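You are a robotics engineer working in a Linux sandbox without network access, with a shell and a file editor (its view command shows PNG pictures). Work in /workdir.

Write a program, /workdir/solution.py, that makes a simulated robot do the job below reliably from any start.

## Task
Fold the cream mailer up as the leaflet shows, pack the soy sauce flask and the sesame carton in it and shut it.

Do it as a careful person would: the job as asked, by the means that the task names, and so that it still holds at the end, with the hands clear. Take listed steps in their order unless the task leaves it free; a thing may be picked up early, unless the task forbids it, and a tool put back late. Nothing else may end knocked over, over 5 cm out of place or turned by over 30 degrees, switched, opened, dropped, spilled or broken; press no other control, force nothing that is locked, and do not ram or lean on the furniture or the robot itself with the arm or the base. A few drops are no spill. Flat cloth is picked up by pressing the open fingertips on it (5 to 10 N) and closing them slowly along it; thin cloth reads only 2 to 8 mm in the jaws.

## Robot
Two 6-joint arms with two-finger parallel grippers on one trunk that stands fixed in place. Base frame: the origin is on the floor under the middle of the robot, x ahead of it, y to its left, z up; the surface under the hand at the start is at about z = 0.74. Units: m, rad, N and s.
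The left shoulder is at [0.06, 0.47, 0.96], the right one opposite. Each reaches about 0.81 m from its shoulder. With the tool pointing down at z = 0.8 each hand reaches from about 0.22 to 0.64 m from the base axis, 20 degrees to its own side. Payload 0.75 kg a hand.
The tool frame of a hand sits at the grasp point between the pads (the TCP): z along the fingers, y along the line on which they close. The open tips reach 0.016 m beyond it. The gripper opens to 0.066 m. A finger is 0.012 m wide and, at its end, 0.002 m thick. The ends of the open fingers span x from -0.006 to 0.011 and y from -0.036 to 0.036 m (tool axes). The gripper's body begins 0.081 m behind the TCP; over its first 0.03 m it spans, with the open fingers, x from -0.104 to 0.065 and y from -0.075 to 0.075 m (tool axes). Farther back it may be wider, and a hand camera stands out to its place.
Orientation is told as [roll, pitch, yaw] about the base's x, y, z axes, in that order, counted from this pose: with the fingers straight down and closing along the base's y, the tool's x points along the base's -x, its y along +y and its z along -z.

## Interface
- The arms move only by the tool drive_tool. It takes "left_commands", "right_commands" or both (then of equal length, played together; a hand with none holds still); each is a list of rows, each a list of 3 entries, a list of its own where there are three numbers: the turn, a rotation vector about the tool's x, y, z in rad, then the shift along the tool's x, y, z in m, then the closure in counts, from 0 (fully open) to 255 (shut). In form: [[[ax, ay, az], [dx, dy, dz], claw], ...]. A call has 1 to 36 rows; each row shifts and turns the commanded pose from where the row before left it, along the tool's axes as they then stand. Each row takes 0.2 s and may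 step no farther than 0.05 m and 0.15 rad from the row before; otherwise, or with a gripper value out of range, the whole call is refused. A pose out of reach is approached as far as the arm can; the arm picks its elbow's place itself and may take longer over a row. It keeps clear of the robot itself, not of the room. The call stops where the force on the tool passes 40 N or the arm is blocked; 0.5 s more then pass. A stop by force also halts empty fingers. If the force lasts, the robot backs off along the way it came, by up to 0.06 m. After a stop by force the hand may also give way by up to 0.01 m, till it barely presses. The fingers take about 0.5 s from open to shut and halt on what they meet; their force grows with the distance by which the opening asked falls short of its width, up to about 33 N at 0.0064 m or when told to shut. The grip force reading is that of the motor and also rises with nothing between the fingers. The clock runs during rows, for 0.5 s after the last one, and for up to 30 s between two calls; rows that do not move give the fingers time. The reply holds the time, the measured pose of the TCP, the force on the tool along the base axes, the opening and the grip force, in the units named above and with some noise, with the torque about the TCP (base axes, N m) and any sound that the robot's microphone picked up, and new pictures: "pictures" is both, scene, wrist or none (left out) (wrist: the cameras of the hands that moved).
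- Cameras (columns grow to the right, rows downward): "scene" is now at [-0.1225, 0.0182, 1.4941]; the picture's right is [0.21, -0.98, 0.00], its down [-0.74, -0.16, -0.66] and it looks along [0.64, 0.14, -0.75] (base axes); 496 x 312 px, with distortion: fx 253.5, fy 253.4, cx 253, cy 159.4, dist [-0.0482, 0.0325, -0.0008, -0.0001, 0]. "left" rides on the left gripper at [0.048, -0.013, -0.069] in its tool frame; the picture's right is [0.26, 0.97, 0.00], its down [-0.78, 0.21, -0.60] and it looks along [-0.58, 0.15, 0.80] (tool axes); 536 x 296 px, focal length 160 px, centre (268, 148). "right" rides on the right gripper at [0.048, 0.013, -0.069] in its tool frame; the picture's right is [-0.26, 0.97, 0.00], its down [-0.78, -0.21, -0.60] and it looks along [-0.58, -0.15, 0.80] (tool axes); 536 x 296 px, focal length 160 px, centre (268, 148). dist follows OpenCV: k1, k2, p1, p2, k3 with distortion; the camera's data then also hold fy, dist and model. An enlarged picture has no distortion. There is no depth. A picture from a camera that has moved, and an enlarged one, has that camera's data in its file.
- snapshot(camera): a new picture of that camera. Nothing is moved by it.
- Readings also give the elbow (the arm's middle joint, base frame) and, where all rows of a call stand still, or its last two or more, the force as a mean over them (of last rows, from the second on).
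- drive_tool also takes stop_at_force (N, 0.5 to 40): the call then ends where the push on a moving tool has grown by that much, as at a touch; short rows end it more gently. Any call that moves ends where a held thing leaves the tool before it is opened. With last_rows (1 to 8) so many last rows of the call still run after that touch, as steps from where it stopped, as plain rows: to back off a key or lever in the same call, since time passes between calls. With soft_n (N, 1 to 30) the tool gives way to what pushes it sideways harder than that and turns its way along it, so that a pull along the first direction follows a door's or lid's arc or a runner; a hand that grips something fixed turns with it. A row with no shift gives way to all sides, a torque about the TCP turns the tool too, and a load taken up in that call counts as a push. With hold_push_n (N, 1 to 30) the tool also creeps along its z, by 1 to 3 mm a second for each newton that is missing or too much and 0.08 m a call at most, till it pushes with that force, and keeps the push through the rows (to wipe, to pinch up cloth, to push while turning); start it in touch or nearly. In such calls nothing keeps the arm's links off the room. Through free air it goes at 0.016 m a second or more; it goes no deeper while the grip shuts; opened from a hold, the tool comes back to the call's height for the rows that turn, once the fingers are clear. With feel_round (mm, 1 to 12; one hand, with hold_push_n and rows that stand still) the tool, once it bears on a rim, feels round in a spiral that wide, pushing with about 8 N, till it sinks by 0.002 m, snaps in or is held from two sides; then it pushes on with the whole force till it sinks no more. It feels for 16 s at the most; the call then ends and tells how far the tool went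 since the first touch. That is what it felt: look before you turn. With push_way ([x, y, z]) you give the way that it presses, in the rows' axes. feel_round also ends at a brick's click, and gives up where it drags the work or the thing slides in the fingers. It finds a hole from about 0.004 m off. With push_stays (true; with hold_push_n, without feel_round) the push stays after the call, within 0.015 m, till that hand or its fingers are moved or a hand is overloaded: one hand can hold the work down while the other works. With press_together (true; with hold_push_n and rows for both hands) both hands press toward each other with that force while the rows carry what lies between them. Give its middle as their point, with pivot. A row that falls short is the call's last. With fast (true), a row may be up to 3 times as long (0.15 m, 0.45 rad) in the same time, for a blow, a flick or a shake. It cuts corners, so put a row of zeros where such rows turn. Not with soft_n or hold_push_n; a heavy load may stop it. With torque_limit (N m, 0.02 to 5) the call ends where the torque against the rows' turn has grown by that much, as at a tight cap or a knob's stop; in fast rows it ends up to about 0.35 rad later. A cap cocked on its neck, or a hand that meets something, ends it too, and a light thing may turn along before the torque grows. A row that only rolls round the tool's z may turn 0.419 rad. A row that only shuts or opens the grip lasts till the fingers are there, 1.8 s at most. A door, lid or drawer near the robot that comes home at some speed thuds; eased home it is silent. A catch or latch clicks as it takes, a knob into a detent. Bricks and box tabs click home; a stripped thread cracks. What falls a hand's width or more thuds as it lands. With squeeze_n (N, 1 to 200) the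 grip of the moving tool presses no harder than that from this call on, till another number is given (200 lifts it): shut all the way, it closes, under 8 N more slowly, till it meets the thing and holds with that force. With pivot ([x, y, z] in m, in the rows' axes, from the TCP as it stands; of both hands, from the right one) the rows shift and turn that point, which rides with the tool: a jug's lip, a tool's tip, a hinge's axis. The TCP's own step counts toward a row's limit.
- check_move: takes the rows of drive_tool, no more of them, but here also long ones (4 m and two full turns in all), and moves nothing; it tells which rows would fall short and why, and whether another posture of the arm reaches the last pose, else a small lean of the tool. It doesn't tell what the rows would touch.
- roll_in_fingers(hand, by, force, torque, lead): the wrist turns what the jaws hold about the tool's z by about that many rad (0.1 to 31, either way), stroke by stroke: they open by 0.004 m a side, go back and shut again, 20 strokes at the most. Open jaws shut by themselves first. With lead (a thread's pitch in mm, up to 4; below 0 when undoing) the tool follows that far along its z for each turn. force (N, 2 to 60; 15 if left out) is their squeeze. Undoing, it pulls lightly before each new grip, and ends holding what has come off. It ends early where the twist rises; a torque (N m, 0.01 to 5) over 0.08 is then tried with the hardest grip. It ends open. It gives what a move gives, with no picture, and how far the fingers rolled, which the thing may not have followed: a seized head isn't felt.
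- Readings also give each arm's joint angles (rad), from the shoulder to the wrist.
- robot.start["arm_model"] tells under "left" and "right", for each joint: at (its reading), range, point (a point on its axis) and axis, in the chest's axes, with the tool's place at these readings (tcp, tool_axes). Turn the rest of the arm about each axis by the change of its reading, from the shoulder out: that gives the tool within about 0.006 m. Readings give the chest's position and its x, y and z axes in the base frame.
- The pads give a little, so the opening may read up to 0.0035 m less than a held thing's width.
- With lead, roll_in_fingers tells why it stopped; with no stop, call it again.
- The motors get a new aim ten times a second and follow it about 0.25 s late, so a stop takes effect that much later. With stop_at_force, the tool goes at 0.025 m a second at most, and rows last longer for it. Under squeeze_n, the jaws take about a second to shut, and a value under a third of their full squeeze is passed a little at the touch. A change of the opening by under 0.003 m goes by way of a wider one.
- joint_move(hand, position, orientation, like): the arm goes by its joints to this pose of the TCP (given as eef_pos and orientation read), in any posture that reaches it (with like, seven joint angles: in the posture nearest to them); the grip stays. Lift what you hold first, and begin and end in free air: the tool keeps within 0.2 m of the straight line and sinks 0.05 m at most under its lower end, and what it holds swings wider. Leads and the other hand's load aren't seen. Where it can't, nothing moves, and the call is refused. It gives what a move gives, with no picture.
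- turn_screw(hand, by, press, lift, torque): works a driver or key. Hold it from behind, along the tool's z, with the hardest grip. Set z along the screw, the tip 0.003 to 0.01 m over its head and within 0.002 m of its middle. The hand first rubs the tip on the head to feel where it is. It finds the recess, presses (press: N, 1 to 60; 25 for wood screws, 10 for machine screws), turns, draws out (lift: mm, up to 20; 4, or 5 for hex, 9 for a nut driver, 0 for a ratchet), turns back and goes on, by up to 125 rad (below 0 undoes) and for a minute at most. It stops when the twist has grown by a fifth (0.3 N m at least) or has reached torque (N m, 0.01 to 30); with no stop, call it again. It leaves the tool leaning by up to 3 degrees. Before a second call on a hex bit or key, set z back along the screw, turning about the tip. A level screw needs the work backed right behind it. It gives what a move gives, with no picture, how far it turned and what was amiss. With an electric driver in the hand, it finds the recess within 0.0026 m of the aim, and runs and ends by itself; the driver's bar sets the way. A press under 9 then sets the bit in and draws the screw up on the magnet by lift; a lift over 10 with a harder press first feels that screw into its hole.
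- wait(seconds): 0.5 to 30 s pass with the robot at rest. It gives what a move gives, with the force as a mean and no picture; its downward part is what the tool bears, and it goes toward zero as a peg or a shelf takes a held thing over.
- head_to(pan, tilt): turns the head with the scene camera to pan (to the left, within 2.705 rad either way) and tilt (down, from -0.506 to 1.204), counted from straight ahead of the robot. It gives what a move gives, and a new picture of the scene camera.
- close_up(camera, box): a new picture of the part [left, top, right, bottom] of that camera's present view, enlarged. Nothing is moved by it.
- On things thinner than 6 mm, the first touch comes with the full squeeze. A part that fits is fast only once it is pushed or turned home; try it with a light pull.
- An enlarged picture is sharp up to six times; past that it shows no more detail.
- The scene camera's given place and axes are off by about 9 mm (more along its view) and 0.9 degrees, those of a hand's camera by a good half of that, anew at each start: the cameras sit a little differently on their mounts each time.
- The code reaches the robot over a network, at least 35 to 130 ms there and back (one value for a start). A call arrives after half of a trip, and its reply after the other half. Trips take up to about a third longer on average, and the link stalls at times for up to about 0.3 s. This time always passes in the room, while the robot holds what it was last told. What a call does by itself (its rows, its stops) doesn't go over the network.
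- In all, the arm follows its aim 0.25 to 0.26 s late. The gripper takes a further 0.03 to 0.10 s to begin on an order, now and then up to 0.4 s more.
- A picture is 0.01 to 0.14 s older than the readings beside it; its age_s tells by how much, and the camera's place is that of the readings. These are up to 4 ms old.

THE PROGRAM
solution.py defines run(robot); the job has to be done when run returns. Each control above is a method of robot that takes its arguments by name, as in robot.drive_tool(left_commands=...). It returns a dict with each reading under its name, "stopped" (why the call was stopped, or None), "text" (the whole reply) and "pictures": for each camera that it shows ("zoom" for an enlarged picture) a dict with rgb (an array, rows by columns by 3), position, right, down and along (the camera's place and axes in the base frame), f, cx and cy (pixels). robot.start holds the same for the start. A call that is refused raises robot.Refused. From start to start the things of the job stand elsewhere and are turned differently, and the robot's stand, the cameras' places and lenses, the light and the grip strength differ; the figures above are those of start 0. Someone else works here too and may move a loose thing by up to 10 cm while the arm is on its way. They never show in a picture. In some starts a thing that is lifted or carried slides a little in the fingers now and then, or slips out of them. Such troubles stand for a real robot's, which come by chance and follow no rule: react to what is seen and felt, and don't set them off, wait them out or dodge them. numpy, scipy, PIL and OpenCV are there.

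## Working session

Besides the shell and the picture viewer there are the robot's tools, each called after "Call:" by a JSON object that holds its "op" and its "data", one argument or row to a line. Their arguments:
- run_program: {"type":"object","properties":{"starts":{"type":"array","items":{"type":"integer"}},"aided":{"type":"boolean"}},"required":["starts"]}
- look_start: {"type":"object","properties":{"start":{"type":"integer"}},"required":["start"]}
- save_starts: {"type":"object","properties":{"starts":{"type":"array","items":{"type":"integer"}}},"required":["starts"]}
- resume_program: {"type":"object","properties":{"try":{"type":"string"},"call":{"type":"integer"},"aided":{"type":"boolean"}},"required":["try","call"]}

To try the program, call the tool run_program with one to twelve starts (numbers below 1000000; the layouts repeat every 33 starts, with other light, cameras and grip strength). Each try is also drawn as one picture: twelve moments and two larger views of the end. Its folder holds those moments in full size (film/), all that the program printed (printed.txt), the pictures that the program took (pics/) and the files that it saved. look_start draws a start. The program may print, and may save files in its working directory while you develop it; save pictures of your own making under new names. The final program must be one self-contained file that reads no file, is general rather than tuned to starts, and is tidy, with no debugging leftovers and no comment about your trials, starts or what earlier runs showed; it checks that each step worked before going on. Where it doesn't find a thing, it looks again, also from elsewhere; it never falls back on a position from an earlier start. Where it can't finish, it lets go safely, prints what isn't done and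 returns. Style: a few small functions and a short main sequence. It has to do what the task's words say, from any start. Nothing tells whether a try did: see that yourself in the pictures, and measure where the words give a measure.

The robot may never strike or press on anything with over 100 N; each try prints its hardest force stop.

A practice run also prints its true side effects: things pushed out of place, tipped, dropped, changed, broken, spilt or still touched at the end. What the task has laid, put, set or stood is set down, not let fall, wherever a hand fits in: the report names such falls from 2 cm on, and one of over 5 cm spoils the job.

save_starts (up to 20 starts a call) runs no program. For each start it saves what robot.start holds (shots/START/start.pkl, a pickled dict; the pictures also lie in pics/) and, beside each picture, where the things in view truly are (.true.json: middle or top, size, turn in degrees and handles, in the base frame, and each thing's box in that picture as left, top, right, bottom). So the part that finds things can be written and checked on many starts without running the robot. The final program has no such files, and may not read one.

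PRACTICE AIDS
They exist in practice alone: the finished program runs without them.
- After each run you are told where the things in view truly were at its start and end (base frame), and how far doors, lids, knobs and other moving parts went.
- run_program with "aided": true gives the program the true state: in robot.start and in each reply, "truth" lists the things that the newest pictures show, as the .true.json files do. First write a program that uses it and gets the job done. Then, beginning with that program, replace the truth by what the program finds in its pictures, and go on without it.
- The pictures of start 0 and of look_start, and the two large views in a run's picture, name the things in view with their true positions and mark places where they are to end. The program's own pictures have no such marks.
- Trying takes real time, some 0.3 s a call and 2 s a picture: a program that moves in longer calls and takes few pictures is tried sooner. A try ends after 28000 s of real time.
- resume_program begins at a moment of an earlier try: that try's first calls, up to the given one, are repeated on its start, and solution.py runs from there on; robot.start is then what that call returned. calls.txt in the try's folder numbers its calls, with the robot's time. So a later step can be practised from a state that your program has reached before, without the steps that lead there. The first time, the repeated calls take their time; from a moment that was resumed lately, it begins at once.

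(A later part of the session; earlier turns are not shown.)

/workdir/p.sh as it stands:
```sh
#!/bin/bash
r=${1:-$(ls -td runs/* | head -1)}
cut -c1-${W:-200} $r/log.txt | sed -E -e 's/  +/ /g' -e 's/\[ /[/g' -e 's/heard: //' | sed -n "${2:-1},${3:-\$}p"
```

Call:
{"op": "run_program", "data": {
  "starts": [34,68,102,137,170,204,238,272],
  "aided": true
}}

```text
start 34: the program ran to its end; ended at 557 s after 282 calls; force stops 0; side effects: none; picture: runs/063_start34/film.png
truly, at the start (base frame, m): cream mailer middle [0.362, 0.128, 0.741], turned -91.0 degrees; soy sauce flask middle [0.405, -0.341, 0.759], turned 124.0 degrees; cream mailer inside top [0.366, 0.128, 0.743], turned -91.0 degrees; sesame carton middle [0.357, -0.268, 0.758], turned 117.0 degrees; yellow board middle [0.384, -0.304, 0.744], turned 121.0 degrees; cream mailer right inner wall middle [0.36, -0.077, 0.741], turned to 0.0 degrees (shut 90.0, open 0.0); cream mailer right wall top middle [0.36, -0.041, 0.741], turned to 0.0 degrees (shut 90.0, open 0.0); cream mailer front wall middle [0.269, 0.129, 0.741], turned to 0.0 degrees (shut 90.0, open 0.0); cream mailer right front ear middle [0.269, 0.008, 0.741], turned to -0.0 degrees (shut 90.0, open 0.0); cream mailer right outer wall middle [0.36, -0.004, 0.741], turned to -0.0 degrees (shut 90.0, open 0.0); cream mailer right back ear middle [0.452, 0.006, 0.741], turned to 0.0 degrees (shut 90.0, open 0.0); cream mailer left front ear middle [0.272, 0.25, 0.741], turned to -0.0 degrees (shut 90.0, open 0.0); cream mailer back wall middle [0.454, 0.127, 0.741], turned to -0.0 degrees (shut 90.0, open 0.0); cream mailer left outer wall middle [0.363, 0.26, 0.741], turned to -0.0 degrees (shut 90.0,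 open 0.0); cream mailer right lid wing middle [0.544, 0.015, 0.741], turned to 0.0 degrees (shut 90.0, open 0.0); cream mailer left wall top middle [0.363, 0.297, 0.741], turned to 0.0 degrees (shut 90.0, open 0.0)
truly, at the end (base frame, m): cream mailer middle [0.342, 0.107, 0.741], turned -74.0 degrees; soy sauce flask middle [0.344, 0.112, 0.754], turned 16.0 degrees; cream mailer inside top [0.346, 0.108, 0.743], turned -74.0 degrees; sesame carton middle [0.348, 0.111, 0.775], turned 17.0 degrees; cream mailer left wall top middle [0.315, 0.199, 0.809], turned to 80.7 degrees (shut 90.0, open 0.0); yellow board middle [0.384, -0.304, 0.744], turned 121.0 degrees; cream mailer left outer wall middle [0.314, 0.202, 0.775], turned to 89.7 degrees (shut 90.0, open 0.0); cream mailer left inner wall middle [0.316, 0.195, 0.777], turned to 98.6 degrees (shut 90.0, open 0.0); cream mailer left lid wing middle [0.32, 0.186, 0.782], turned to 101.3 degrees (shut 90.0, open 0.0); cream mailer left front ear middle [0.281, 0.189, 0.776], turned to 89.5 degrees (shut 90.0, open 0.0); cream mailer lid middle [0.342, 0.107, 0.806], turned to 91.2 degrees (shut 90.0, open 0.0); cream mailer back wall middle [0.398, 0.124, 0.775], turned to 91.1 degrees (shut 90.0, open 0.0); cream mailer tuck flap middle [0.288, 0.091, 0.774], turned to 88.4 degrees (shut 90.0, open 0.0); cream mailer front wall middle [0.283, 0.09, 0.775], turned to 85.1 degrees (shut 90.0, open 0.0)
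truly, parts that move: cream mailer right inner wall turns from 90 (shut) to 0 (open) degrees: 0 at the start, 0 to 109.4 on the way, 86.4 at the end; cream mailer right wall top turns from 90 (shut) to 0 (open) degrees: 0 at the start, -0.5 to 94.1 on the way, 93 at the end; cream mailer front wall turns from 90 (shut) to 0 (open) degrees: 0 at the start, 0 to 144.8 on the way, 85.1 at the end; cream mailer right front ear turns from 90 (shut) to 0 (open) degrees: -0 at the start, -19.3 to 143.5 on the way, 89.5 at the end; cream mailer right outer wall turns from 90 (shut) to 0 (open) degrees: -0 at the start, -0 to 90.4 on the way, 89.6 at the end; cream mailer right back ear turns from 90 (shut) to 0 (open) degrees: 0 at the start, -19.6 to 146 on the way, 89.5 at the end; cream mailer left front ear turns from 90 (shut) to 0 (open) degrees: -0 at the start, -18.4 to 159.9 on the way, 89.5 at the end; cream mailer back wall turns from 90 (shut) to 0 (open) degrees: -0 at the start, -0 to 144.6 on the way, 91.1 at the end

start 68: the program ran to its end; ended at 581 s after 293 calls; force stops 1, the hardest at 40 N; side effects: none; picture: runs/063_start68/film.png
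truly, at the start (base frame, m): cream mailer middle [0.372, 0.175, 0.741], turned -62.0 degrees; soy sauce flask middle [0.397, -0.285, 0.759], turned 99.0 degrees; cream mailer inside top [0.376, 0.177, 0.743], turned -62.0 degrees; sesame carton middle [0.385, -0.199, 0.758], turned 92.0 degrees; cream mailer front wall middle [0.291, 0.132, 0.741], turned to 0.0 degrees (shut 90.0, open 0.0); yellow board middle [0.394, -0.242, 0.744], turned 96.0 degrees; cream mailer right front ear middle [0.348, 0.025, 0.741], turned to -0.0 degrees (shut 90.0, open 0.0); cream mailer right outer wall middle [0.434, 0.058, 0.741], turned to -0.0 degrees (shut 90.0, open 0.0); cream mailer left front ear middle [0.235, 0.239, 0.741], turned to -0.0 degrees (shut 90.0, open 0.0); cream mailer right inner wall middle [0.468, -0.006, 0.741], turned to 0.0 degrees (shut 90.0, open 0.0); cream mailer right wall top middle [0.451, 0.026, 0.741], turned to 0.0 degrees (shut 90.0, open 0.0); cream mailer back wall middle [0.454, 0.218, 0.741], turned to -0.0 degrees (shut 90.0, open 0.0); cream mailer left outer wall middle [0.31, 0.292, 0.741], turned to -0.0 degrees (shut 90.0, open 0.0); cream mailer right back ear middle [0.509, 0.11, 0.741], turned to 0.0 degrees (shut 90.0, open 0.0); cream mailer left wall top middle [0.293, 0.324, 0.741], turned to 0.0 degrees (shut 90.0, open 0.0); cream mailer left back ear middle [0.396, 0.325, 0.741], turned to 0.0 degrees (shut 90.0, open 0.0)
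truly, at the end (base frame, m): cream mailer middle [0.333, 0.106, 0.741], turned -76.0 degrees; soy sauce flask middle [0.334, 0.104, 0.754], turned 13.0 degrees; cream mailer inside top [0.337, 0.107, 0.743], turned -76.0 degrees; sesame carton middle [0.337, 0.103, 0.775], turned 14.0 degrees; cream mailer left wall top middle [0.311, 0.199, 0.809], turned to 84.0 degrees (shut 90.0, open 0.0); cream mailer left outer wall middle [0.31, 0.202, 0.775], turned to 89.6 degrees (shut 90.0, open 0.0); cream mailer left inner wall middle [0.312, 0.195, 0.776], turned to 95.3 degrees (shut 90.0, open 0.0); cream mailer left lid wing middle [0.315, 0.186, 0.782], turned to 101.1 degrees (shut 90.0, open 0.0); cream mailer left front ear middle [0.275, 0.19, 0.776], turned to 89.6 degrees (shut 90.0, open 0.0); yellow board middle [0.394, -0.242, 0.744], turned 96.0 degrees; cream mailer lid middle [0.333, 0.106, 0.806], turned to 91.2 degrees (shut 90.0, open 0.0); cream mailer back wall middle [0.39, 0.12, 0.775], turned to 91.1 degrees (shut 90.0, open 0.0); cream mailer tuck flap middle [0.278, 0.093, 0.774], turned to 88.3 degrees (shut 90.0, open 0.0); cream mailer front wall middle [0.272, 0.091, 0.775], turned to 83.7 degrees (shut 90.0, open 0.0)
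truly, parts that move: cream mailer front wall turns from 90 (shut) to 0 (open) degrees: 0 at the start, 0 to 145 on the way, 83.7 at the end; cream mailer right front ear turns from 90 (shut) to 0 (open) degrees: -0 at the start, -19.7 to 145.5 on the way, 89.5 at the end; cream mailer right outer wall turns from 90 (shut) to 0 (open) degrees: -0 at the start, -0 to 90.4 on the way, 89.7 at the end; cream mailer left front ear turns from 90 (shut) to 0 (open) degrees: -0 at the start, -19.3 to 159.8 on the way, 89.6 at the end; cream mailer right inner wall turns from 90 (shut) to 0 (open) degrees: 0 at the start, 0 to 110.5 on the way, 99 at the end; cream mailer right wall top turns from 90 (shut) to 0 (open) degrees: 0 at the start, -0.6 to 90 on the way, 80.3 at the end; cream mailer back wall turns from 90 (shut) to 0 (open) degrees: -0 at the start, -0 to 145 on the way, 91.1 at the end; cream mailer left outer wall turns from 90 (shut) to 0 (open) degrees: -0 at the start, -0 to 90.3 on the way, 89.6 at the end
11 raise_wall: a move was stopped: stopped in row 5 (left hand): the force on the tool passed its limit at 40 N (

start 102: the program ran to its end; ended at 539 s after 278 calls; force stops 0; side effects: none; picture: runs/063_start102/film.png
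truly, at the start (base frame, m): cream mailer middle [0.301, 0.162, 0.741], turned -101.0 degrees; soy sauce flask middle [0.358, -0.365, 0.759], turned 99.0 degrees; cream mailer inside top [0.305, 0.161, 0.743], turned -101.0 degrees; sesame carton middle [0.346, -0.279, 0.758], turned 92.0 degrees; yellow board middle [0.355, -0.323, 0.744], turned 96.0 degrees; cream mailer back wall middle [0.392, 0.144, 0.741], turned to -0.0 degrees (shut 90.0, open 0.0); cream mailer right outer wall middle [0.277, 0.032, 0.741], turned to -0.0 degrees (shut 90.0, open 0.0); cream mailer right back ear middle [0.368, 0.025, 0.741], turned to 0.0 degrees (shut 90.0, open 0.0); cream mailer front wall middle [0.211, 0.179, 0.741], turned to 0.0 degrees (shut 90.0, open 0.0); cream mailer right inner wall middle [0.263, -0.04, 0.741], turned to 0.0 degrees (shut 90.0, open 0.0); cream mailer left back ear middle [0.413, 0.264, 0.741], turned to 0.0 degrees (shut 90.0, open 0.0); cream mailer left outer wall middle [0.326, 0.291, 0.741], turned to -0.0 degrees (shut 90.0, open 0.0); cream mailer right wall top middle [0.27, -0.004, 0.741], turned to 0.0 degrees (shut 90.0, open 0.0); cream mailer lid middle [0.481, 0.127, 0.741], turned to -0.0 degrees (shut 90.0, open 0.0); cream mailer right lid wing middle [0.461, 0.017, 0.741], turned to 0.0 degrees (shut 90.0, open 0.0); cream mailer left front ear middle [0.234, 0.298, 0.741], turned to -0.0 degrees (shut 90.0, open 0.0)
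truly, at the end (base frame, m): cream mailer middle [0.352, 0.118, 0.741], turned -74.0 degrees; soy sauce flask middle [0.353, 0.122, 0.754], turned 16.0 degrees; cream mailer inside top [0.356, 0.119, 0.743], turned -74.0 degrees; sesame carton middle [0.357, 0.119, 0.775], turned 17.0 degrees; yellow board middle [0.355, -0.323, 0.744], turned 96.0 degrees; cream mailer left wall top middle [0.325, 0.21, 0.809], turned to 81.6 degrees (shut 90.0, open 0.0); cream mailer left outer wall middle [0.324, 0.213, 0.775], turned to 89.6 degrees (shut 90.0, open 0.0); cream mailer left inner wall middle [0.326, 0.206, 0.777], turned to 97.8 degrees (shut 90.0, open 0.0); cream mailer left lid wing middle [0.33, 0.197, 0.782], turned to 101.3 degrees (shut 90.0, open 0.0); cream mailer left front ear middle [0.291, 0.2, 0.776], turned to 89.5 degrees (shut 90.0, open 0.0); cream mailer lid middle [0.352, 0.118, 0.806], turned to 91.2 degrees (shut 90.0, open 0.0); cream mailer back wall middle [0.408, 0.134, 0.775], turned to 91.1 degrees (shut 90.0, open 0.0); cream mailer tuck flap middle [0.298, 0.103, 0.774], turned to 88.3 degrees (shut 90.0, open 0.0); cream mailer front wall middle [0.292, 0.101, 0.775], turned to 84.8 degrees (shut 90.0, open 0.0); teal t-shirt middle [0.637, -0.335, 0.781]; washing tub middle [0.645, -0.34, 0.775], turned 0.0 degrees
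truly, parts that move: cream mailer back wall turns from 90 (shut) to 0 (open) degrees: -0 at the start, -0 to 145.4 on the way, 91.1 at the end; cream mailer right outer wall turns from 90 (shut) to 0 (open) degrees: -0 at the start, -0.1 to 90.4 on the way, 89.6 at the end; cream mailer right back ear turns from 90 (shut) to 0 (open) degrees: 0 at the start, -21.4 to 143.2 on the way, 89.5 at the end; cream mailer front wall turns from 90 (shut) to 0 (open) degrees: 0 at the start, -0.5 to 144.1 on the way, 84.8 at the end; cream mailer right inner wall turns from 90 (shut) to 0 (open) degrees: 0 at the start, 0 to 109.6 on the way, 87.9 at the end; cream mailer left back ear turns from 90 (shut) to 0 (open) degrees: 0 at the start, -20.6 to 153.8 on the way, 89.5 at the end; cream mailer left outer wall turns from 90 (shut) to 0 (open) degrees: -0 at the start, -1 to 90.3 on the way, 89.6 at the end; cream mailer right wall top turns from 90 (shut) to 0 (open) degrees: 0 at the start, -0.5 to 96.3 on the way, 91.5 at the end

start 137: the program ran to its end; ended at 536 s after 270 calls; force stops 0; side effects: none; picture: runs/063_start137/film.png
truly, at the start (base frame, m): cream mailer middle [0.373, 0.225, 0.741], turned -75.0 degrees; soy sauce flask middle [0.447, -0.108, 0.759], turned -126.0 degrees; cream mailer inside top [0.376, 0.226, 0.743], turned -75.0 degrees; sesame carton middle [0.395, -0.178, 0.758], turned -133.0 degrees; yellow board middle [0.419, -0.14, 0.744], turned -129.0 degrees; cream mailer right inner wall middle [0.427, 0.027, 0.741], turned to 0.0 degrees (shut 90.0, open 0.0); cream mailer right wall top middle [0.417, 0.062, 0.741], turned to 0.0 degrees (shut 90.0, open 0.0); cream mailer right front ear middle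 [0.317, 0.084, 0.741], turned to -0.0 degrees (shut 90.0, open 0.0); cream mailer back wall middle [0.462, 0.25, 0.741], turned to -0.0 degrees (shut 90.0, open 0.0); cream mailer right outer wall middle [0.407, 0.098, 0.741], turned to -0.0 degrees (shut 90.0, open 0.0); cream mailer left back ear middle [0.428, 0.366, 0.741], turned to 0.0 degrees (shut 90.0, open 0.0); cream mailer left outer wall middle [0.338, 0.352, 0.741], turned to -0.0 degrees (shut 90.0, open 0.0); cream mailer front wall middle [0.284, 0.201, 0.741], turned to 0.0 degrees (shut 90.0, open 0.0); cream mailer lid middle [0.55, 0.274, 0.741], turned to -0.0 degrees (shut 90.0, open 0.0); cream mailer left wall top middle [0.328, 0.388, 0.741], turned to 0.0 degrees (shut 90.0, open 0.0); cream mailer right back ear middle [0.493, 0.132, 0.741], turned to 0.0 degrees (shut 90.0, open 0.0)
truly, at the end (base frame, m): cream mailer middle [0.358, 0.115, 0.741], turned -77.0 degrees; soy sauce flask middle [0.361, 0.118, 0.754], turned 12.0 degrees; sesame carton middle [0.363, 0.115, 0.775], turned 14.0 degrees; cream mailer left wall top middle [0.337, 0.208, 0.809], turned to 83.5 degrees (shut 90.0, open 0.0); cream mailer left outer wall middle [0.336, 0.211, 0.775], turned to 89.6 degrees (shut 90.0, open 0.0); cream mailer left inner wall middle [0.338, 0.204, 0.776], turned to 95.8 degrees (shut 90.0, open 0.0); cream mailer left lid wing middle [0.34, 0.198, 0.781], turned to 94.0 degrees (shut 90.0, open 0.0); cream mailer left front ear middle [0.302, 0.2, 0.776], turned to 89.5 degrees (shut 90.0, open 0.0); cream mailer lid middle [0.359, 0.115, 0.806], turned to 91.2 degrees (shut 90.0, open 0.0); yellow board middle [0.419, -0.141, 0.744], turned -129.0 degrees; cream mailer back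 wall middle [0.415, 0.128, 0.775], turned to 91.1 degrees (shut 90.0, open 0.0); cream mailer tuck flap middle [0.303, 0.103, 0.774], turned to 88.3 degrees (shut 90.0, open 0.0); cream mailer front wall middle [0.298, 0.101, 0.775], turned to 84.5 degrees (shut 90.0, open 0.0)
truly, parts that move: cream mailer right inner wall turns from 90 (shut) to 0 (open) degrees: 0 at the start, 0 to 109.5 on the way, 89.8 at the end; cream mailer right wall top turns from 90 (shut) to 0 (open) degrees: 0 at the start, -0.5 to 96.4 on the way, 89.6 at the end; cream mailer right front ear turns from 90 (shut) to 0 (open) degrees: -0 at the start, -21.9 to 146.6 on the way, 89.5 at the end; cream mailer back wall turns from 90 (shut) to 0 (open) degrees: -0 at the start, -0 to 147.1 on the way, 91.1 at the end; cream mailer right outer wall turns from 90 (shut) to 0 (open) degrees: -0 at the start, -2.8 to 90.4 on the way, 89.6 at the end; cream mailer left back ear turns from 90 (shut) to 0 (open) degrees: 0 at the start, -25.4 to 154.2 on the way, 89.5 at the end; cream mailer left outer wall turns from 90 (shut) to 0 (open) degrees: -0 at the start, -0 to 90.4 on the way, 89.6 at the end; cream mailer front wall turns from 90 (shut) to 0 (open) degrees: 0 at the start, 0 to 145.9 on the way, 84.5 at the end

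start 170: the program ran to its end; ended at 553 s after 273 calls; force stops 0; side effects: none; picture: runs/063_start170/film.png
truly, at the start (base frame, m): cream mailer middle [0.373, 0.225, 0.741], turned -75.0 degrees; soy sauce flask middle [0.447, -0.108, 0.759], turned -126.0 degrees; cream mailer inside top [0.377, 0.226, 0.743], turned -75.0 degrees; sesame carton middle [0.395, -0.178, 0.758], turned -133.0 degrees; cream mailer back wall middle [0.462, 0.249, 0.741], turned to -0.0 degrees (shut 90.0, open 0.0); cream mailer left back ear middle [0.429, 0.366, 0.741], turned to 0.0 degrees (shut 90.0, open 0.0); cream mailer left outer wall middle [0.338, 0.352, 0.741], turned to -0.0 degrees (shut 90.0, open 0.0); yellow board middle [0.419, -0.14, 0.744], turned -129.0 degrees; cream mailer left wall top middle [0.328, 0.388, 0.741], turned to 0.0 degrees (shut 90.0, open 0.0); cream mailer right inner wall middle [0.427, 0.027, 0.741], turned to 0.0 degrees (shut 90.0, open 0.0); cream mailer front wall middle [0.284, 0.201, 0.741], turned to 0.0 degrees (shut 90.0, open 0.0); cream mailer left front ear middle [0.253, 0.318, 0.741], turned to -0.0 degrees (shut 90.0, open 0.0); cream mailer lid middle [0.55, 0.273, 0.741], turned to -0.0 degrees (shut 90.0, open 0.0); cream mailer left lid wing middle [0.52, 0.381, 0.741], turned to 0.0 degrees (shut 90.0, open 0.0); cream mailer right wall top middle [0.417, 0.062, 0.741], turned to 0.0 degrees (shut 90.0, open 0.0); cream mailer left inner wall middle [0.319, 0.423, 0.741], turned to 0.0 degrees (shut 90.0, open 0.0)
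truly, at the end (base frame, m): cream mailer middle [0.352, 0.115, 0.741], turned -75.0 degrees; soy sauce flask middle [0.353, 0.117, 0.754], turned 14.0 degrees; sesame carton middle [0.355, 0.117, 0.775], turned 15.0 degrees; cream mailer left wall top middle [0.328, 0.207, 0.809], turned to 82.4 degrees (shut 90.0, open 0.0); cream mailer left outer wall middle [0.327, 0.21, 0.775], turned to 89.6 degrees (shut 90.0, open 0.0); cream mailer left inner wall middle [0.329, 0.203, 0.776], turned to 96.9 degrees (shut 90.0, open 0.0); cream mailer left lid wing middle [0.332, 0.194, 0.782], turned to 101.3 degrees (shut 90.0, open 0.0); cream mailer left front ear middle [0.293, 0.198, 0.776], turned to 89.5 degrees (shut 90.0, open 0.0); cream mailer lid middle [0.352, 0.115, 0.806], turned to 91.2 degrees (shut 90.0, open 0.0); cream mailer back wall middle [0.408, 0.129, 0.775], turned to 91.1 degrees (shut 90.0, open 0.0); cream mailer tuck flap middle [0.297, 0.1, 0.774], turned to 88.3 degrees (shut 90.0, open 0.0); cream mailer front wall middle [0.292, 0.099, 0.775], turned to 84.9 degrees (shut 90.0, open 0.0); yellow board middle [0.419, -0.14, 0.744], turned -129.0 degrees
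truly, parts that move: cream mailer back wall turns from 90 (shut) to 0 (open) degrees: -0 at the start, -0 to 147.7 on the way, 91.1 at the end; cream mailer left back ear turns from 90 (shut) to 0 (open) degrees: 0 at the start, -26.7 to 151.2 on the way, 89.5 at the end; cream mailer left outer wall turns from 90 (shut) to 0 (open) degrees: -0 at the start, -0.5 to 90.5 on the way, 89.6 at the end; cream mailer left wall top turns from 90 (shut) to 0 (open) degrees: 0 at the start, -0.1 to 99.1 on the way, 82.4 at the end; cream mailer right inner wall turns from 90 (shut) to 0 (open) degrees: 0 at the start, 0 to 104.3 on the way, 87.4 at the end; cream mailer front wall turns from 90 (shut) to 0 (open) degrees: 0 at the start, -1 to 146.6 on the way, 84.9 at the end; cream mailer left front ear turns from 90 (shut) to 0 (open) degrees: -0 at the start, -22.6 to 162.2 on the way, 89.5 at the end; cream mailer lid turns from 90 (shut) to 0 (open) degrees: -0 at the start, -3.5 to 91.2 on the way, 91.2 at the end

start 204: the program ran to its end; ended at 135 s after 96 calls; force stops 3, the hardest at 40 N; side effects: none; picture: runs/063_start204/film.png
truly, at the start (base frame, m): cream mailer middle [0.353, 0.266, 0.741], turned -65.0 degrees; soy sauce flask middle [0.357, -0.132, 0.759], turned -113.0 degrees; cream mailer inside top [0.357, 0.268, 0.743], turned -65.0 degrees; sesame carton middle [0.323, -0.212, 0.758], turned -120.0 degrees; yellow board middle [0.338, -0.17, 0.744], turned -116.0 degrees; cream mailer right inner wall middle [0.44, 0.08, 0.741], turned to 0.0 degrees (shut 90.0, open 0.0); cream mailer right front ear middle [0.322, 0.117, 0.741], turned to -0.0 degrees (shut 90.0, open 0.0); cream mailer right wall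 top middle [0.425, 0.113, 0.741], turned to 0.0 degrees (shut 90.0, open 0.0); cream mailer right outer wall middle [0.409, 0.146, 0.741], turned to -0.0 degrees (shut 90.0, open 0.0); cream mailer front wall middle [0.27, 0.227, 0.741], turned to 0.0 degrees (shut 90.0, open 0.0); cream mailer back wall middle [0.437, 0.305, 0.741], turned to -0.0 degrees (shut 90.0, open 0.0); cream mailer left outer wall middle [0.297, 0.385, 0.741], turned to -0.0 degrees (shut 90.0, open 0.0); cream mailer right back ear middle [0.487, 0.195, 0.741], turned to 0.0 degrees (shut 90.0, open 0.0); cream mailer left front ear middle [0.219, 0.337, 0.741], turned to -0.0 degrees (shut 90.0, open 0.0); cream mailer left back ear middle [0.384, 0.414, 0.741], turned to 0.0 degrees (shut 90.0, open 0.0); cream mailer left wall top middle [0.282, 0.419, 0.741], turned to 0.0 degrees (shut 90.0, open 0.0)
truly, at the end (base frame, m): cream mailer middle [0.355, 0.259, 0.742], turned -65.0 degrees; soy sauce flask middle [0.357, -0.132, 0.759], turned -113.0 degrees; cream mailer inside top [0.358, 0.261, 0.743], turned -65.0 degrees; sesame carton middle [0.323, -0.212, 0.758], turned -120.0 degrees; cream mailer left inner wall middle [0.269, 0.446, 0.742], turned to -0.1 degrees (shut 90.0, open 0.0); cream mailer left wall top middle [0.284, 0.413, 0.742], turned to -0.2 degrees (shut 90.0, open 0.0); cream mailer left outer wall middle [0.3, 0.379, 0.742], turned to 0.3 degrees (shut 90.0, open 0.0); cream mailer left back ear middle [0.388, 0.406, 0.752], turned to 24.2 degrees (shut 90.0, open 0.0); cream mailer left front ear middle [0.221, 0.331, 0.742], turned to 0.0 degrees (shut 90.0, open 0.0); cream mailer left lid wing middle [0.475, 0.438, 0.742], turned to 0.5 degrees (shut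 90.0, open 0.0); cream mailer front wall middle [0.271, 0.221, 0.742], turned to -0.0 degrees (shut 90.0, open 0.0); cream mailer back wall middle [0.439, 0.298, 0.742], turned to 0.0 degrees (shut 90.0, open 0.0); cream mailer lid middle [0.522, 0.336, 0.742], turned to 0.0 degrees (shut 90.0, open 0.0); yellow board middle [0.338, -0.17, 0.744], turned -116.0 degrees; cream mailer right outer wall middle [0.41, 0.139, 0.742], turned to -0.0 degrees (shut 90.0, open 0.0); cream mailer right front ear middle [0.323, 0.111, 0.742], turned to 0.0 degrees (shut 90.0, open 0.0)
truly, parts that move: cream mailer right inner wall turns from 90 (shut) to 0 (open) degrees: 0 at the start, 0 to 0 on the way, 0 at the end; cream mailer right front ear turns from 90 (shut) to 0 (open) degrees: -0 at the start, -0 to -0 on the way, 0 at the end; cream mailer right wall top turns from 90 (shut) to 0 (open) degrees: 0 at the start, 0 to 0 on the way, 0 at the end; cream mailer right outer wall turns from 90 (shut) to 0 (open) degrees: -0 at the start, -0 to -0 on the way, -0 at the end; cream mailer front wall turns from 90 (shut) to 0 (open) degrees: 0 at the start, 0 to 0 on the way, -0 at the end; cream mailer back wall turns from 90 (shut) to 0 (open) degrees: -0 at the start, -0 to 0.1 on the way, 0 at the end; cream mailer left outer wall turns from 90 (shut) to 0 (open) degrees: -0 at the start, -0 to 0.6 on the way, 0.3 at the end; cream mailer right back ear turns from 90 (shut) to 0 (open) degrees: 0 at the start, 0 to 0.1 on the way, 0.1 at the end
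7 raise_wall: a move was stopped: stopped in row 6 (left hand): the force on the tool passed its limit at 40 N (
11 raise_wall: a move was stopped: stopped in row 6 (left hand): the force on the tool passed its limit at 40 N (
15 raise_wall: a move was stopped: stopped in row 2 (left hand): the force on the tool passed its limit at 40 N (
16 Not done: folding the mailer, packing the flask, packing the carton, shutting the mailer (a move was stopped:

start 238: the program ran to its end; ended at 615 s after 310 calls; force stops 0; side effects: none; picture: runs/063_start238/film.png
truly, at the start (base frame, m): cream mailer middle [0.321, 0.211, 0.741], turned -107.0 degrees; soy sauce flask middle [0.392, -0.279, 0.759], turned -145.0 degrees; cream mailer inside top [0.325, 0.21, 0.743], turned -107.0 degrees; sesame carton middle [0.32, -0.327, 0.758], turned -152.0 degrees; cream mailer right outer wall middle [0.281, 0.085, 0.741], turned to -0.0 degrees (shut 90.0, open 0.0); cream mailer back wall middle [0.409, 0.184, 0.741], turned to -0.0 degrees (shut 90.0, open 0.0); cream mailer right back ear middle [0.372, 0.068, 0.741], turned to 0.0 degrees (shut 90.0, open 0.0); cream mailer front wall middle [0.233, 0.239, 0.741], turned to 0.0 degrees (shut 90.0, open 0.0); cream mailer right wall top middle [0.27, 0.05, 0.741], turned to 0.0 degrees (shut 90.0, open 0.0); cream mailer right front ear middle [0.198, 0.123, 0.741], turned to -0.0 degrees (shut 90.0, open 0.0); cream mailer right inner wall middle [0.26, 0.016, 0.741], turned to 0.0 degrees (shut 90.0, open 0.0); cream mailer lid middle [0.496, 0.157, 0.741], turned to -0.0 degrees (shut 90.0, open 0.0); cream mailer left outer wall middle [0.36, 0.337, 0.741], turned to -0.0 degrees (shut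 90.0, open 0.0); cream mailer right lid wing middle [0.463, 0.05, 0.741], turned to 0.0 degrees (shut 90.0, open 0.0); cream mailer left back ear middle [0.444, 0.3, 0.741], turned to 0.0 degrees (shut 90.0, open 0.0); cream mailer left front ear middle [0.27, 0.354, 0.741], turned to -0.0 degrees (shut 90.0, open 0.0)
truly, at the end (base frame, m): cream mailer middle [0.349, 0.123, 0.741], turned -74.0 degrees; soy sauce flask middle [0.349, 0.124, 0.754], turned 15.0 degrees; cream mailer inside top [0.353, 0.124, 0.743], turned -74.0 degrees; sesame carton middle [0.352, 0.124, 0.775], turned -164.0 degrees; cream mailer left wall top middle [0.324, 0.215, 0.809], turned to 83.6 degrees (shut 90.0, open 0.0); yellow board middle [0.355, -0.3, 0.744], turned -148.0 degrees; cream mailer left outer wall middle [0.323, 0.218, 0.775], turned to 89.6 degrees (shut 90.0, open 0.0); cream mailer left back ear middle [0.354, 0.224, 0.773], turned to 89.5 degrees (shut 90.0, open 0.0); cream mailer left inner wall middle [0.325, 0.211, 0.776], turned to 95.7 degrees (shut 90.0, open 0.0); cream mailer left lid wing middle [0.328, 0.203, 0.782], turned to 101.3 degrees (shut 90.0, open 0.0); cream mailer left front ear middle [0.289, 0.205, 0.776], turned to 89.5 degrees (shut 90.0, open 0.0); cream mailer lid middle [0.349, 0.123, 0.806], turned to 91.2 degrees (shut 90.0, open 0.0); cream mailer back wall middle [0.405, 0.139, 0.775], turned to 91.1 degrees (shut 90.0, open 0.0); cream mailer tuck flap middle [0.295, 0.108, 0.774], turned to 88.3 degrees (shut 90.0, open 0.0); cream mailer front wall middle [0.289, 0.107, 0.775], turned to 84.3 degrees (shut 90.0, open 0.0); teal t-shirt middle [0.637, -0.335, 0.781]
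truly, parts that move: cream mailer right outer wall turns from 90 (shut) to 0 (open) degrees: -0 at the start, -0.4 to 90.4 on the way, 89.6 at the end; cream mailer back wall turns from 90 (shut) to 0 (open) degrees: -0 at the start, -0 to 147.2 on the way, 91.1 at the end; cream mailer right back ear turns from 90 (shut) to 0 (open) degrees: 0 at the start, -26.5 to 144.8 on the way, 89.5 at the end; cream mailer front wall turns from 90 (shut) to 0 (open) degrees: 0 at the start, -0.3 to 146.6 on the way, 84.3 at the end; cream mailer right wall top turns from 90 (shut) to 0 (open) degrees: 0 at the start, -0.6 to 89.8 on the way, 88.7 at the end; cream mailer right front ear turns from 90 (shut) to 0 (open) degrees: -0 at the start, -24.1 to 146.2 on the way, 89.5 at the end; cream mailer right inner wall turns from 90 (shut) to 0 (open) degrees: 0 at the start, 0 to 109.5 on the way, 90.6 at the end; cream mailer lid turns from 90 (shut) to 0 (open) degrees: -0 at the start, -2.4 to 91.2 on the way, 91.2 at the end
21 raise_left_side: the left side panel is not in the jaws
24 raise_left_side: the left side panel is not in the jaws

start 272: the program ran to its end; ended at 532 s after 277 calls; force stops 0; side effects: none; picture: runs/063_start272/film.png
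truly, at the start (base frame, m): cream mailer middle [0.331, 0.117, 0.741], turned -85.0 degrees; soy sauce flask middle [0.383, -0.303, 0.759], turned -21.0 degrees; cream mailer inside top [0.335, 0.117, 0.743], turned -85.0 degrees; sesame carton middle [0.464, -0.334, 0.758], turned -28.0 degrees; cream mailer back wall middle [0.423, 0.124, 0.741], turned to -0.0 degrees (shut 90.0, open 0.0); cream mailer front wall middle [0.239, 0.11, 0.741], turned to 0.0 degrees (shut 90.0, open 0.0); cream mailer right outer wall middle [0.341, -0.014, 0.741], turned to -0.0 degrees (shut 90.0, open 0.0); cream mailer right back ear middle [0.431, 0.003, 0.741], turned to 0.0 degrees (shut 90.0, open 0.0); cream mailer right front ear middle [0.25, -0.011, 0.741], turned to -0.0 degrees (shut 90.0, open 0.0); cream mailer right wall top middle [0.344, -0.051, 0.741], turned to 0.0 degrees (shut 90.0, open 0.0); cream mailer left outer wall middle [0.321, 0.249, 0.741], turned to -0.0 degrees (shut 90.0, open 0.0); yellow board middle [0.422, -0.321, 0.744], turned -24.0 degrees; cream mailer left back ear middle [0.412, 0.245, 0.741], turned to 0.0 degrees (shut 90.0, open 0.0); cream mailer lid middle [0.514, 0.132, 0.741], turned to -0.0 degrees (shut 90.0, open 0.0); cream mailer left front ear middle [0.231, 0.231, 0.741], turned to -0.0 degrees (shut 90.0, open 0.0); cream mailer right inner wall middle [0.347, -0.087, 0.741], turned to 0.0 degrees (shut 90.0, open 0.0)
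truly, at the end (base frame, m): cream mailer middle [0.356, 0.113, 0.741], turned -75.0 degrees; soy sauce flask middle [0.357, 0.115, 0.754], turned -166.0 degrees; cream mailer inside top [0.36, 0.114, 0.743], turned -75.0 degrees; sesame carton middle [0.36, 0.116, 0.775], turned -164.0 degrees; cream mailer left wall top middle [0.332, 0.205, 0.809], turned to 83.1 degrees (shut 90.0, open 0.0); yellow board middle [0.422, -0.321, 0.744], turned -23.0 degrees; cream mailer left outer wall middle [0.331, 0.208, 0.775], turned to 89.6 degrees (shut 90.0, open 0.0); cream mailer left inner wall middle [0.333, 0.201, 0.776], turned to 96.2 degrees (shut 90.0, open 0.0); cream mailer left lid wing middle [0.336, 0.192, 0.782], turned to 101.2 degrees (shut 90.0, open 0.0); cream mailer left front ear middle [0.297, 0.196, 0.776], turned to 89.5 degrees (shut 90.0, open 0.0); cream mailer lid middle [0.356, 0.113, 0.806], turned to 91.2 degrees (shut 90.0, open 0.0); cream mailer back wall middle [0.413, 0.128, 0.775], turned to 91.1 degrees (shut 90.0, open 0.0); cream mailer tuck flap middle [0.302, 0.098, 0.774], turned to 88.3 degrees (shut 90.0, open 0.0); cream mailer front wall middle [0.296, 0.097, 0.775], turned to 84.4 degrees (shut 90.0, open 0.0)
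truly, parts that move: cream mailer back wall turns from 90 (shut) to 0 (open) degrees: -0 at the start, -0 to 145.6 on the way, 91.1 at the end; cream mailer front wall turns from 90 (shut) to 0 (open) degrees: 0 at the start, -0.1 to 145.5 on the way, 84.4 at the end; cream mailer right outer wall turns from 90 (shut) to 0 (open) degrees: -0 at the start, -0.1 to 90.4 on the way, 89.6 at the end; cream mailer right back ear turns from 90 (shut) to 0 (open) degrees: 0 at the start, -22 to 142.7 on the way, 89.5 at the end; cream mailer right front ear turns from 90 (shut) to 0 (open) degrees: -0 at the start, -21.1 to 143.4 on the way, 89.5 at the end; cream mailer right wall top turns from 90 (shut) to 0 (open) degrees: 0 at the start, -0.6 to 90 on the way, 89.5 at the end; cream mailer left outer wall turns from 90 (shut) to 0 (open) degrees: -0 at the start, -0 to 90.4 on the way, 89.6 at the end; cream mailer left back ear turns from 90 (shut) to 0 (open) degrees: 0 at the start, -21.7 to 153.2 on the way, 89.5 at the end
```

```bash
cd /workdir && W=170 ./p.sh runs/063_start204 | sed -n '5,40p'; W=170 ./p.sh runs/063_start68 | sed -n '5,28p'; W=170 ./p.sh runs/063_start238 | sed -n '22,40p'
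```

```text
 place [0.437 0.205] -16.0 ease 0.35 clear 0.018 from 0.35
 place [0.42 0.208] -15.0 ease 0.18 clear 0.016 from 0.13
 place [0.355 0.115] 13.0 ease 0.27 clear 0.032 from 0.27
4 LOOK raise_wall:966 57s d=-0,-0,0.0 t0 | L32,196,260 w66.0 fit 0.96 b?-0 
5 LOOK raise_ear:895 63s d=-0,-0,0.0 t0 | L89,119,69 w66.0 fit 0.93 
 STOP row 6 (left ): the force on the tool passed its limit at 40 N (the rea
6 FAILED raise_ear:902 69s d=-0,-2,-0.5 t0 | L89,121,1 w52.9 
## raise_wall: a move was stopped: stopped in row 6 (left hand): the force on the tool passed its limit at 40 N (the readings are from after the stop); the commanded pose
7 before let_go 69s d=-0,-2,-0.5 t0 | L89,121,1 w52.9 
8 LOOK raise_wall:966 83s d=-0,-0,0.0 t0 | L-4,189,260 w65.9 fit 0.97 b?-0 
9 LOOK raise_ear:895 86s d=-0,-0,-0.1 t0 | L89,118,71 w65.9 fit 0.94 
 STOP row 6 (left ): the force on the tool passed its limit at 40 N (the rea
10 FAILED raise_ear:902 92s d=-1,-2,-0.3 t0 | L89,122,1 w48.7 
## raise_wall: a move was stopped: stopped in row 6 (left hand): the force on the tool passed its limit at 40 N (the readings are from after the stop); the commanded pose
11 before let_go 92s d=-1,-2,-0.3 t0 | L89,122,1 w48.7 
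12 LOOK raise_wall:966 106s d=-0,-0,0.2 t0 | L-5,192,260 w65.8 fit 0.95 b?-0 
13 LOOK raise_ear:895 110s d=-0,-0,0.1 t0 | L87,120,69 w65.8 fit 0.90 
 STOP row 2 (left ): the force on the tool passed its limit at 40 N (the rea
14 FAILED raise_ear:905 120s d=-0,-1,0.9 t0 lbe=24 | L90,112,27 w55.4 
## raise_wall: a move was stopped: stopped in row 2 (left hand): the force on the tool passed its limit at 40 N (the readings are from after the stop); the commanded pose
15 before let_go 120s d=-0,-1,0.9 t0 | L90,112,27 w55.4 
## Not done: folding the mailer, packing the flask, packing the carton, shutting the mailer (a move was stopped: stopped in row 2 (left hand): the force on the tool passe
 place [0.43 0.18] -15.0 ease 0.31 clear 0.050 from 0.31
 place [0.39 0.18] -13.0 ease 0.23 clear 0.054 from 0.23
 place [0.355 0.115] 13.0 ease 0.26 clear 0.042 from 0.26
4 LOOK raise_wall:966 60s d=-0,0,0.0 t0 | fit 0.95 b?-0 
5 LOOK raise_ear:895 68s d=-0,-0,0.0 t0 | L89,119,71 w66.0 fit 0.95 
6 LOOK raise_ear:907 81s d=-0,-0,0.0 t0 lbe=27 | L87,136,86 w66.2 fit 0.96 
 bite -2.4 True 49.1
7 LOOK raise_wall:974 118s d=-0,-1,-0.2 t0 lbe=4 b=85 rbe=-9 | L48,180,78 w45.1 fit 0.90 b?85 
8 LOOK raise_wall:966 118s d=-1,-1,-0.1 t0 | L47,180,78 w45.1 fit 0.91 f?-0 
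9 LOOK raise_ear:895 125s d=-0,-1,-0.0 t0 | L-89,120,72 w63.8 fit 0.93 
 STOP row 5 (left ): the force on the tool passed its limit at 40 N (the rea
10 FAILED raise_ear:902 131s d=1,-3,0.6 t0 | L-92,120,2 w56.7 
## raise_wall: a move was stopped: stopped in row 5 (left hand): the force on the tool passed its limit at 40 N (the readings are from after the stop); the commanded pose
11 before let_go 131s d=1,-3,0.6 t0 | L-92,120,2 w56.7 
12 LOOK raise_wall:966 146s d=-0,-0,-0.0 t0 | L-202,224,264 w66.0 fit 0.90 f?-1 
13 LOOK raise_ear:895 150s d=-0,-0,-0.1 t0 | L-90,120,69 w66.0 fit 0.93 
14 LOOK raise_ear:907 163s d=-0,-0,0.1 t0 lfe=27 | L-91,134,87 w65.6 fit 0.92 
 bite -2.4 True 50.4
15 LOOK raise_wall:974 199s d=-1,-0,0.1 t0 lfe=4 f=86 b=78 rfe=-8 | L-51,180,78 w44.8 fit 0.90 f?86 
16 LOOK fold_left_ears:1022 199s d=-0,-0,0.1 t0 | L-50,180,78 w44.8 fit 0.89 
17 LOOK hold_panel:988 209s d=-0,-0,0.0 t0 | L-52,178,79 w44.8 R-1,-190,5 w65.9 fit 0.85 rbe?-13 
18 LOOK fold_left_ears:1028 227s d=-0,-0,0.0 t0 lbe=89 | L32,165,104 w0.1 R-1,-190,5 w65.9 fit 0.86 lbe?89 rbe?-14 
19 LOOK fold_left_ears:1028 243s d=-0,-0,0.0 t0 lfe=94 | L-31,164,104 w0.1 R-1,-190,5 w65.9 fit 0.84 lfe?95 rbe?-14 
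20 LOOK raise_left_side:1068 248s d=0,-0,-0.1 t0 f=72 b=72 | L-29,165,105 w0.1 fit 0.89 lo?1 
15 LOOK fold_left_ears:1022 180s d=-0,-0,-0.1 t0 | L-51,182,79 w45.0 fit 0.87 
16 LOOK hold_panel:988 190s d=-0,-0,0.0 t0 rbe=-12 | L-52,181,80 w45.0 R1,-190,6 w65.8 fit 0.85 
17 LOOK fold_left_ears:1028 207s d=-0,0,0.0 t0 lbe=89 | L30,164,105 w0.0 R1,-190,6 w65.8 fit 0.88 lbe?88 
18 LOOK fold_left_ears:1028 224s d=-0,0,-0.0 t0 lfe=98 | L-30,164,104 w0.0 R1,-190,6 w65.9 fit 0.89 lfe?98 
19 LOOK raise_left_side:1068 228s d=0,0,-0.2 t0 f=72 b=74 | L-29,165,105 w0.0 fit 0.92 lo?1 
20 LOOK raise_left_side:1072 236s d=0,0,-0.1 t0 b=79 | L-32,164,106 w0.0 R84,-64,132 w2.2 fit 0.94 
## raise_left_side: the left side panel is not in the jaws
21 before let_go 243s d=-14,-21,2.6 t2 | L-20,198,68 w0.0 R73,-87,136 w2.2 
22 LOOK raise_left_side:1068 259s d=-0,-0,-0.0 t0 | fit 0.92 lo?1 
23 LOOK raise_left_side:1072 270s d=0,0,-0.1 t1 | R83,-63,131 w1.8 fit 0.93 
## raise_left_side: the left side panel is not in the jaws
24 before let_go 277s d=-13,-27,2.4 t1 | L-20,198,68 w0.4 R72,-87,136 w1.8 
25 LOOK raise_left_side:1068 294s d=-0,-0,-0.3 t0 | fit 0.90 lo?1 
26 LOOK raise_left_side:1072 305s d=0,0,-0.2 t0 | R82,-63,133 w1.6 fit 0.90 
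27 LOOK raise_left_side:1088 328s d=-1,-0,0.0 t0 lo=49 | L-23,190,129 w39.9 R77,-171,152 w39.8 fit 0.92 lo?49 
28 LOOK roll_left_side:1157 328s d=-1,-0,0.0 t0 | L-23,190,129 w39.9 R77,-171,152 w39.8 fit 0.90 lo?49 
29 LOOK hold_panel:988 337s d=-1,-0,-0.1 t0 | L-26,188,129 w39.9 R-2,-192,6 w63.5 fit 0.89 
30 LOOK nudge_front:1100 344s d=-0,-0,-0.1 t0 f=88 | L-90,50,132 w0.0 R-1,-192,6 w63.5 fit 0.82 
 STOP row 16 (left ): the held thing left the tool; the commanded pose is no
```

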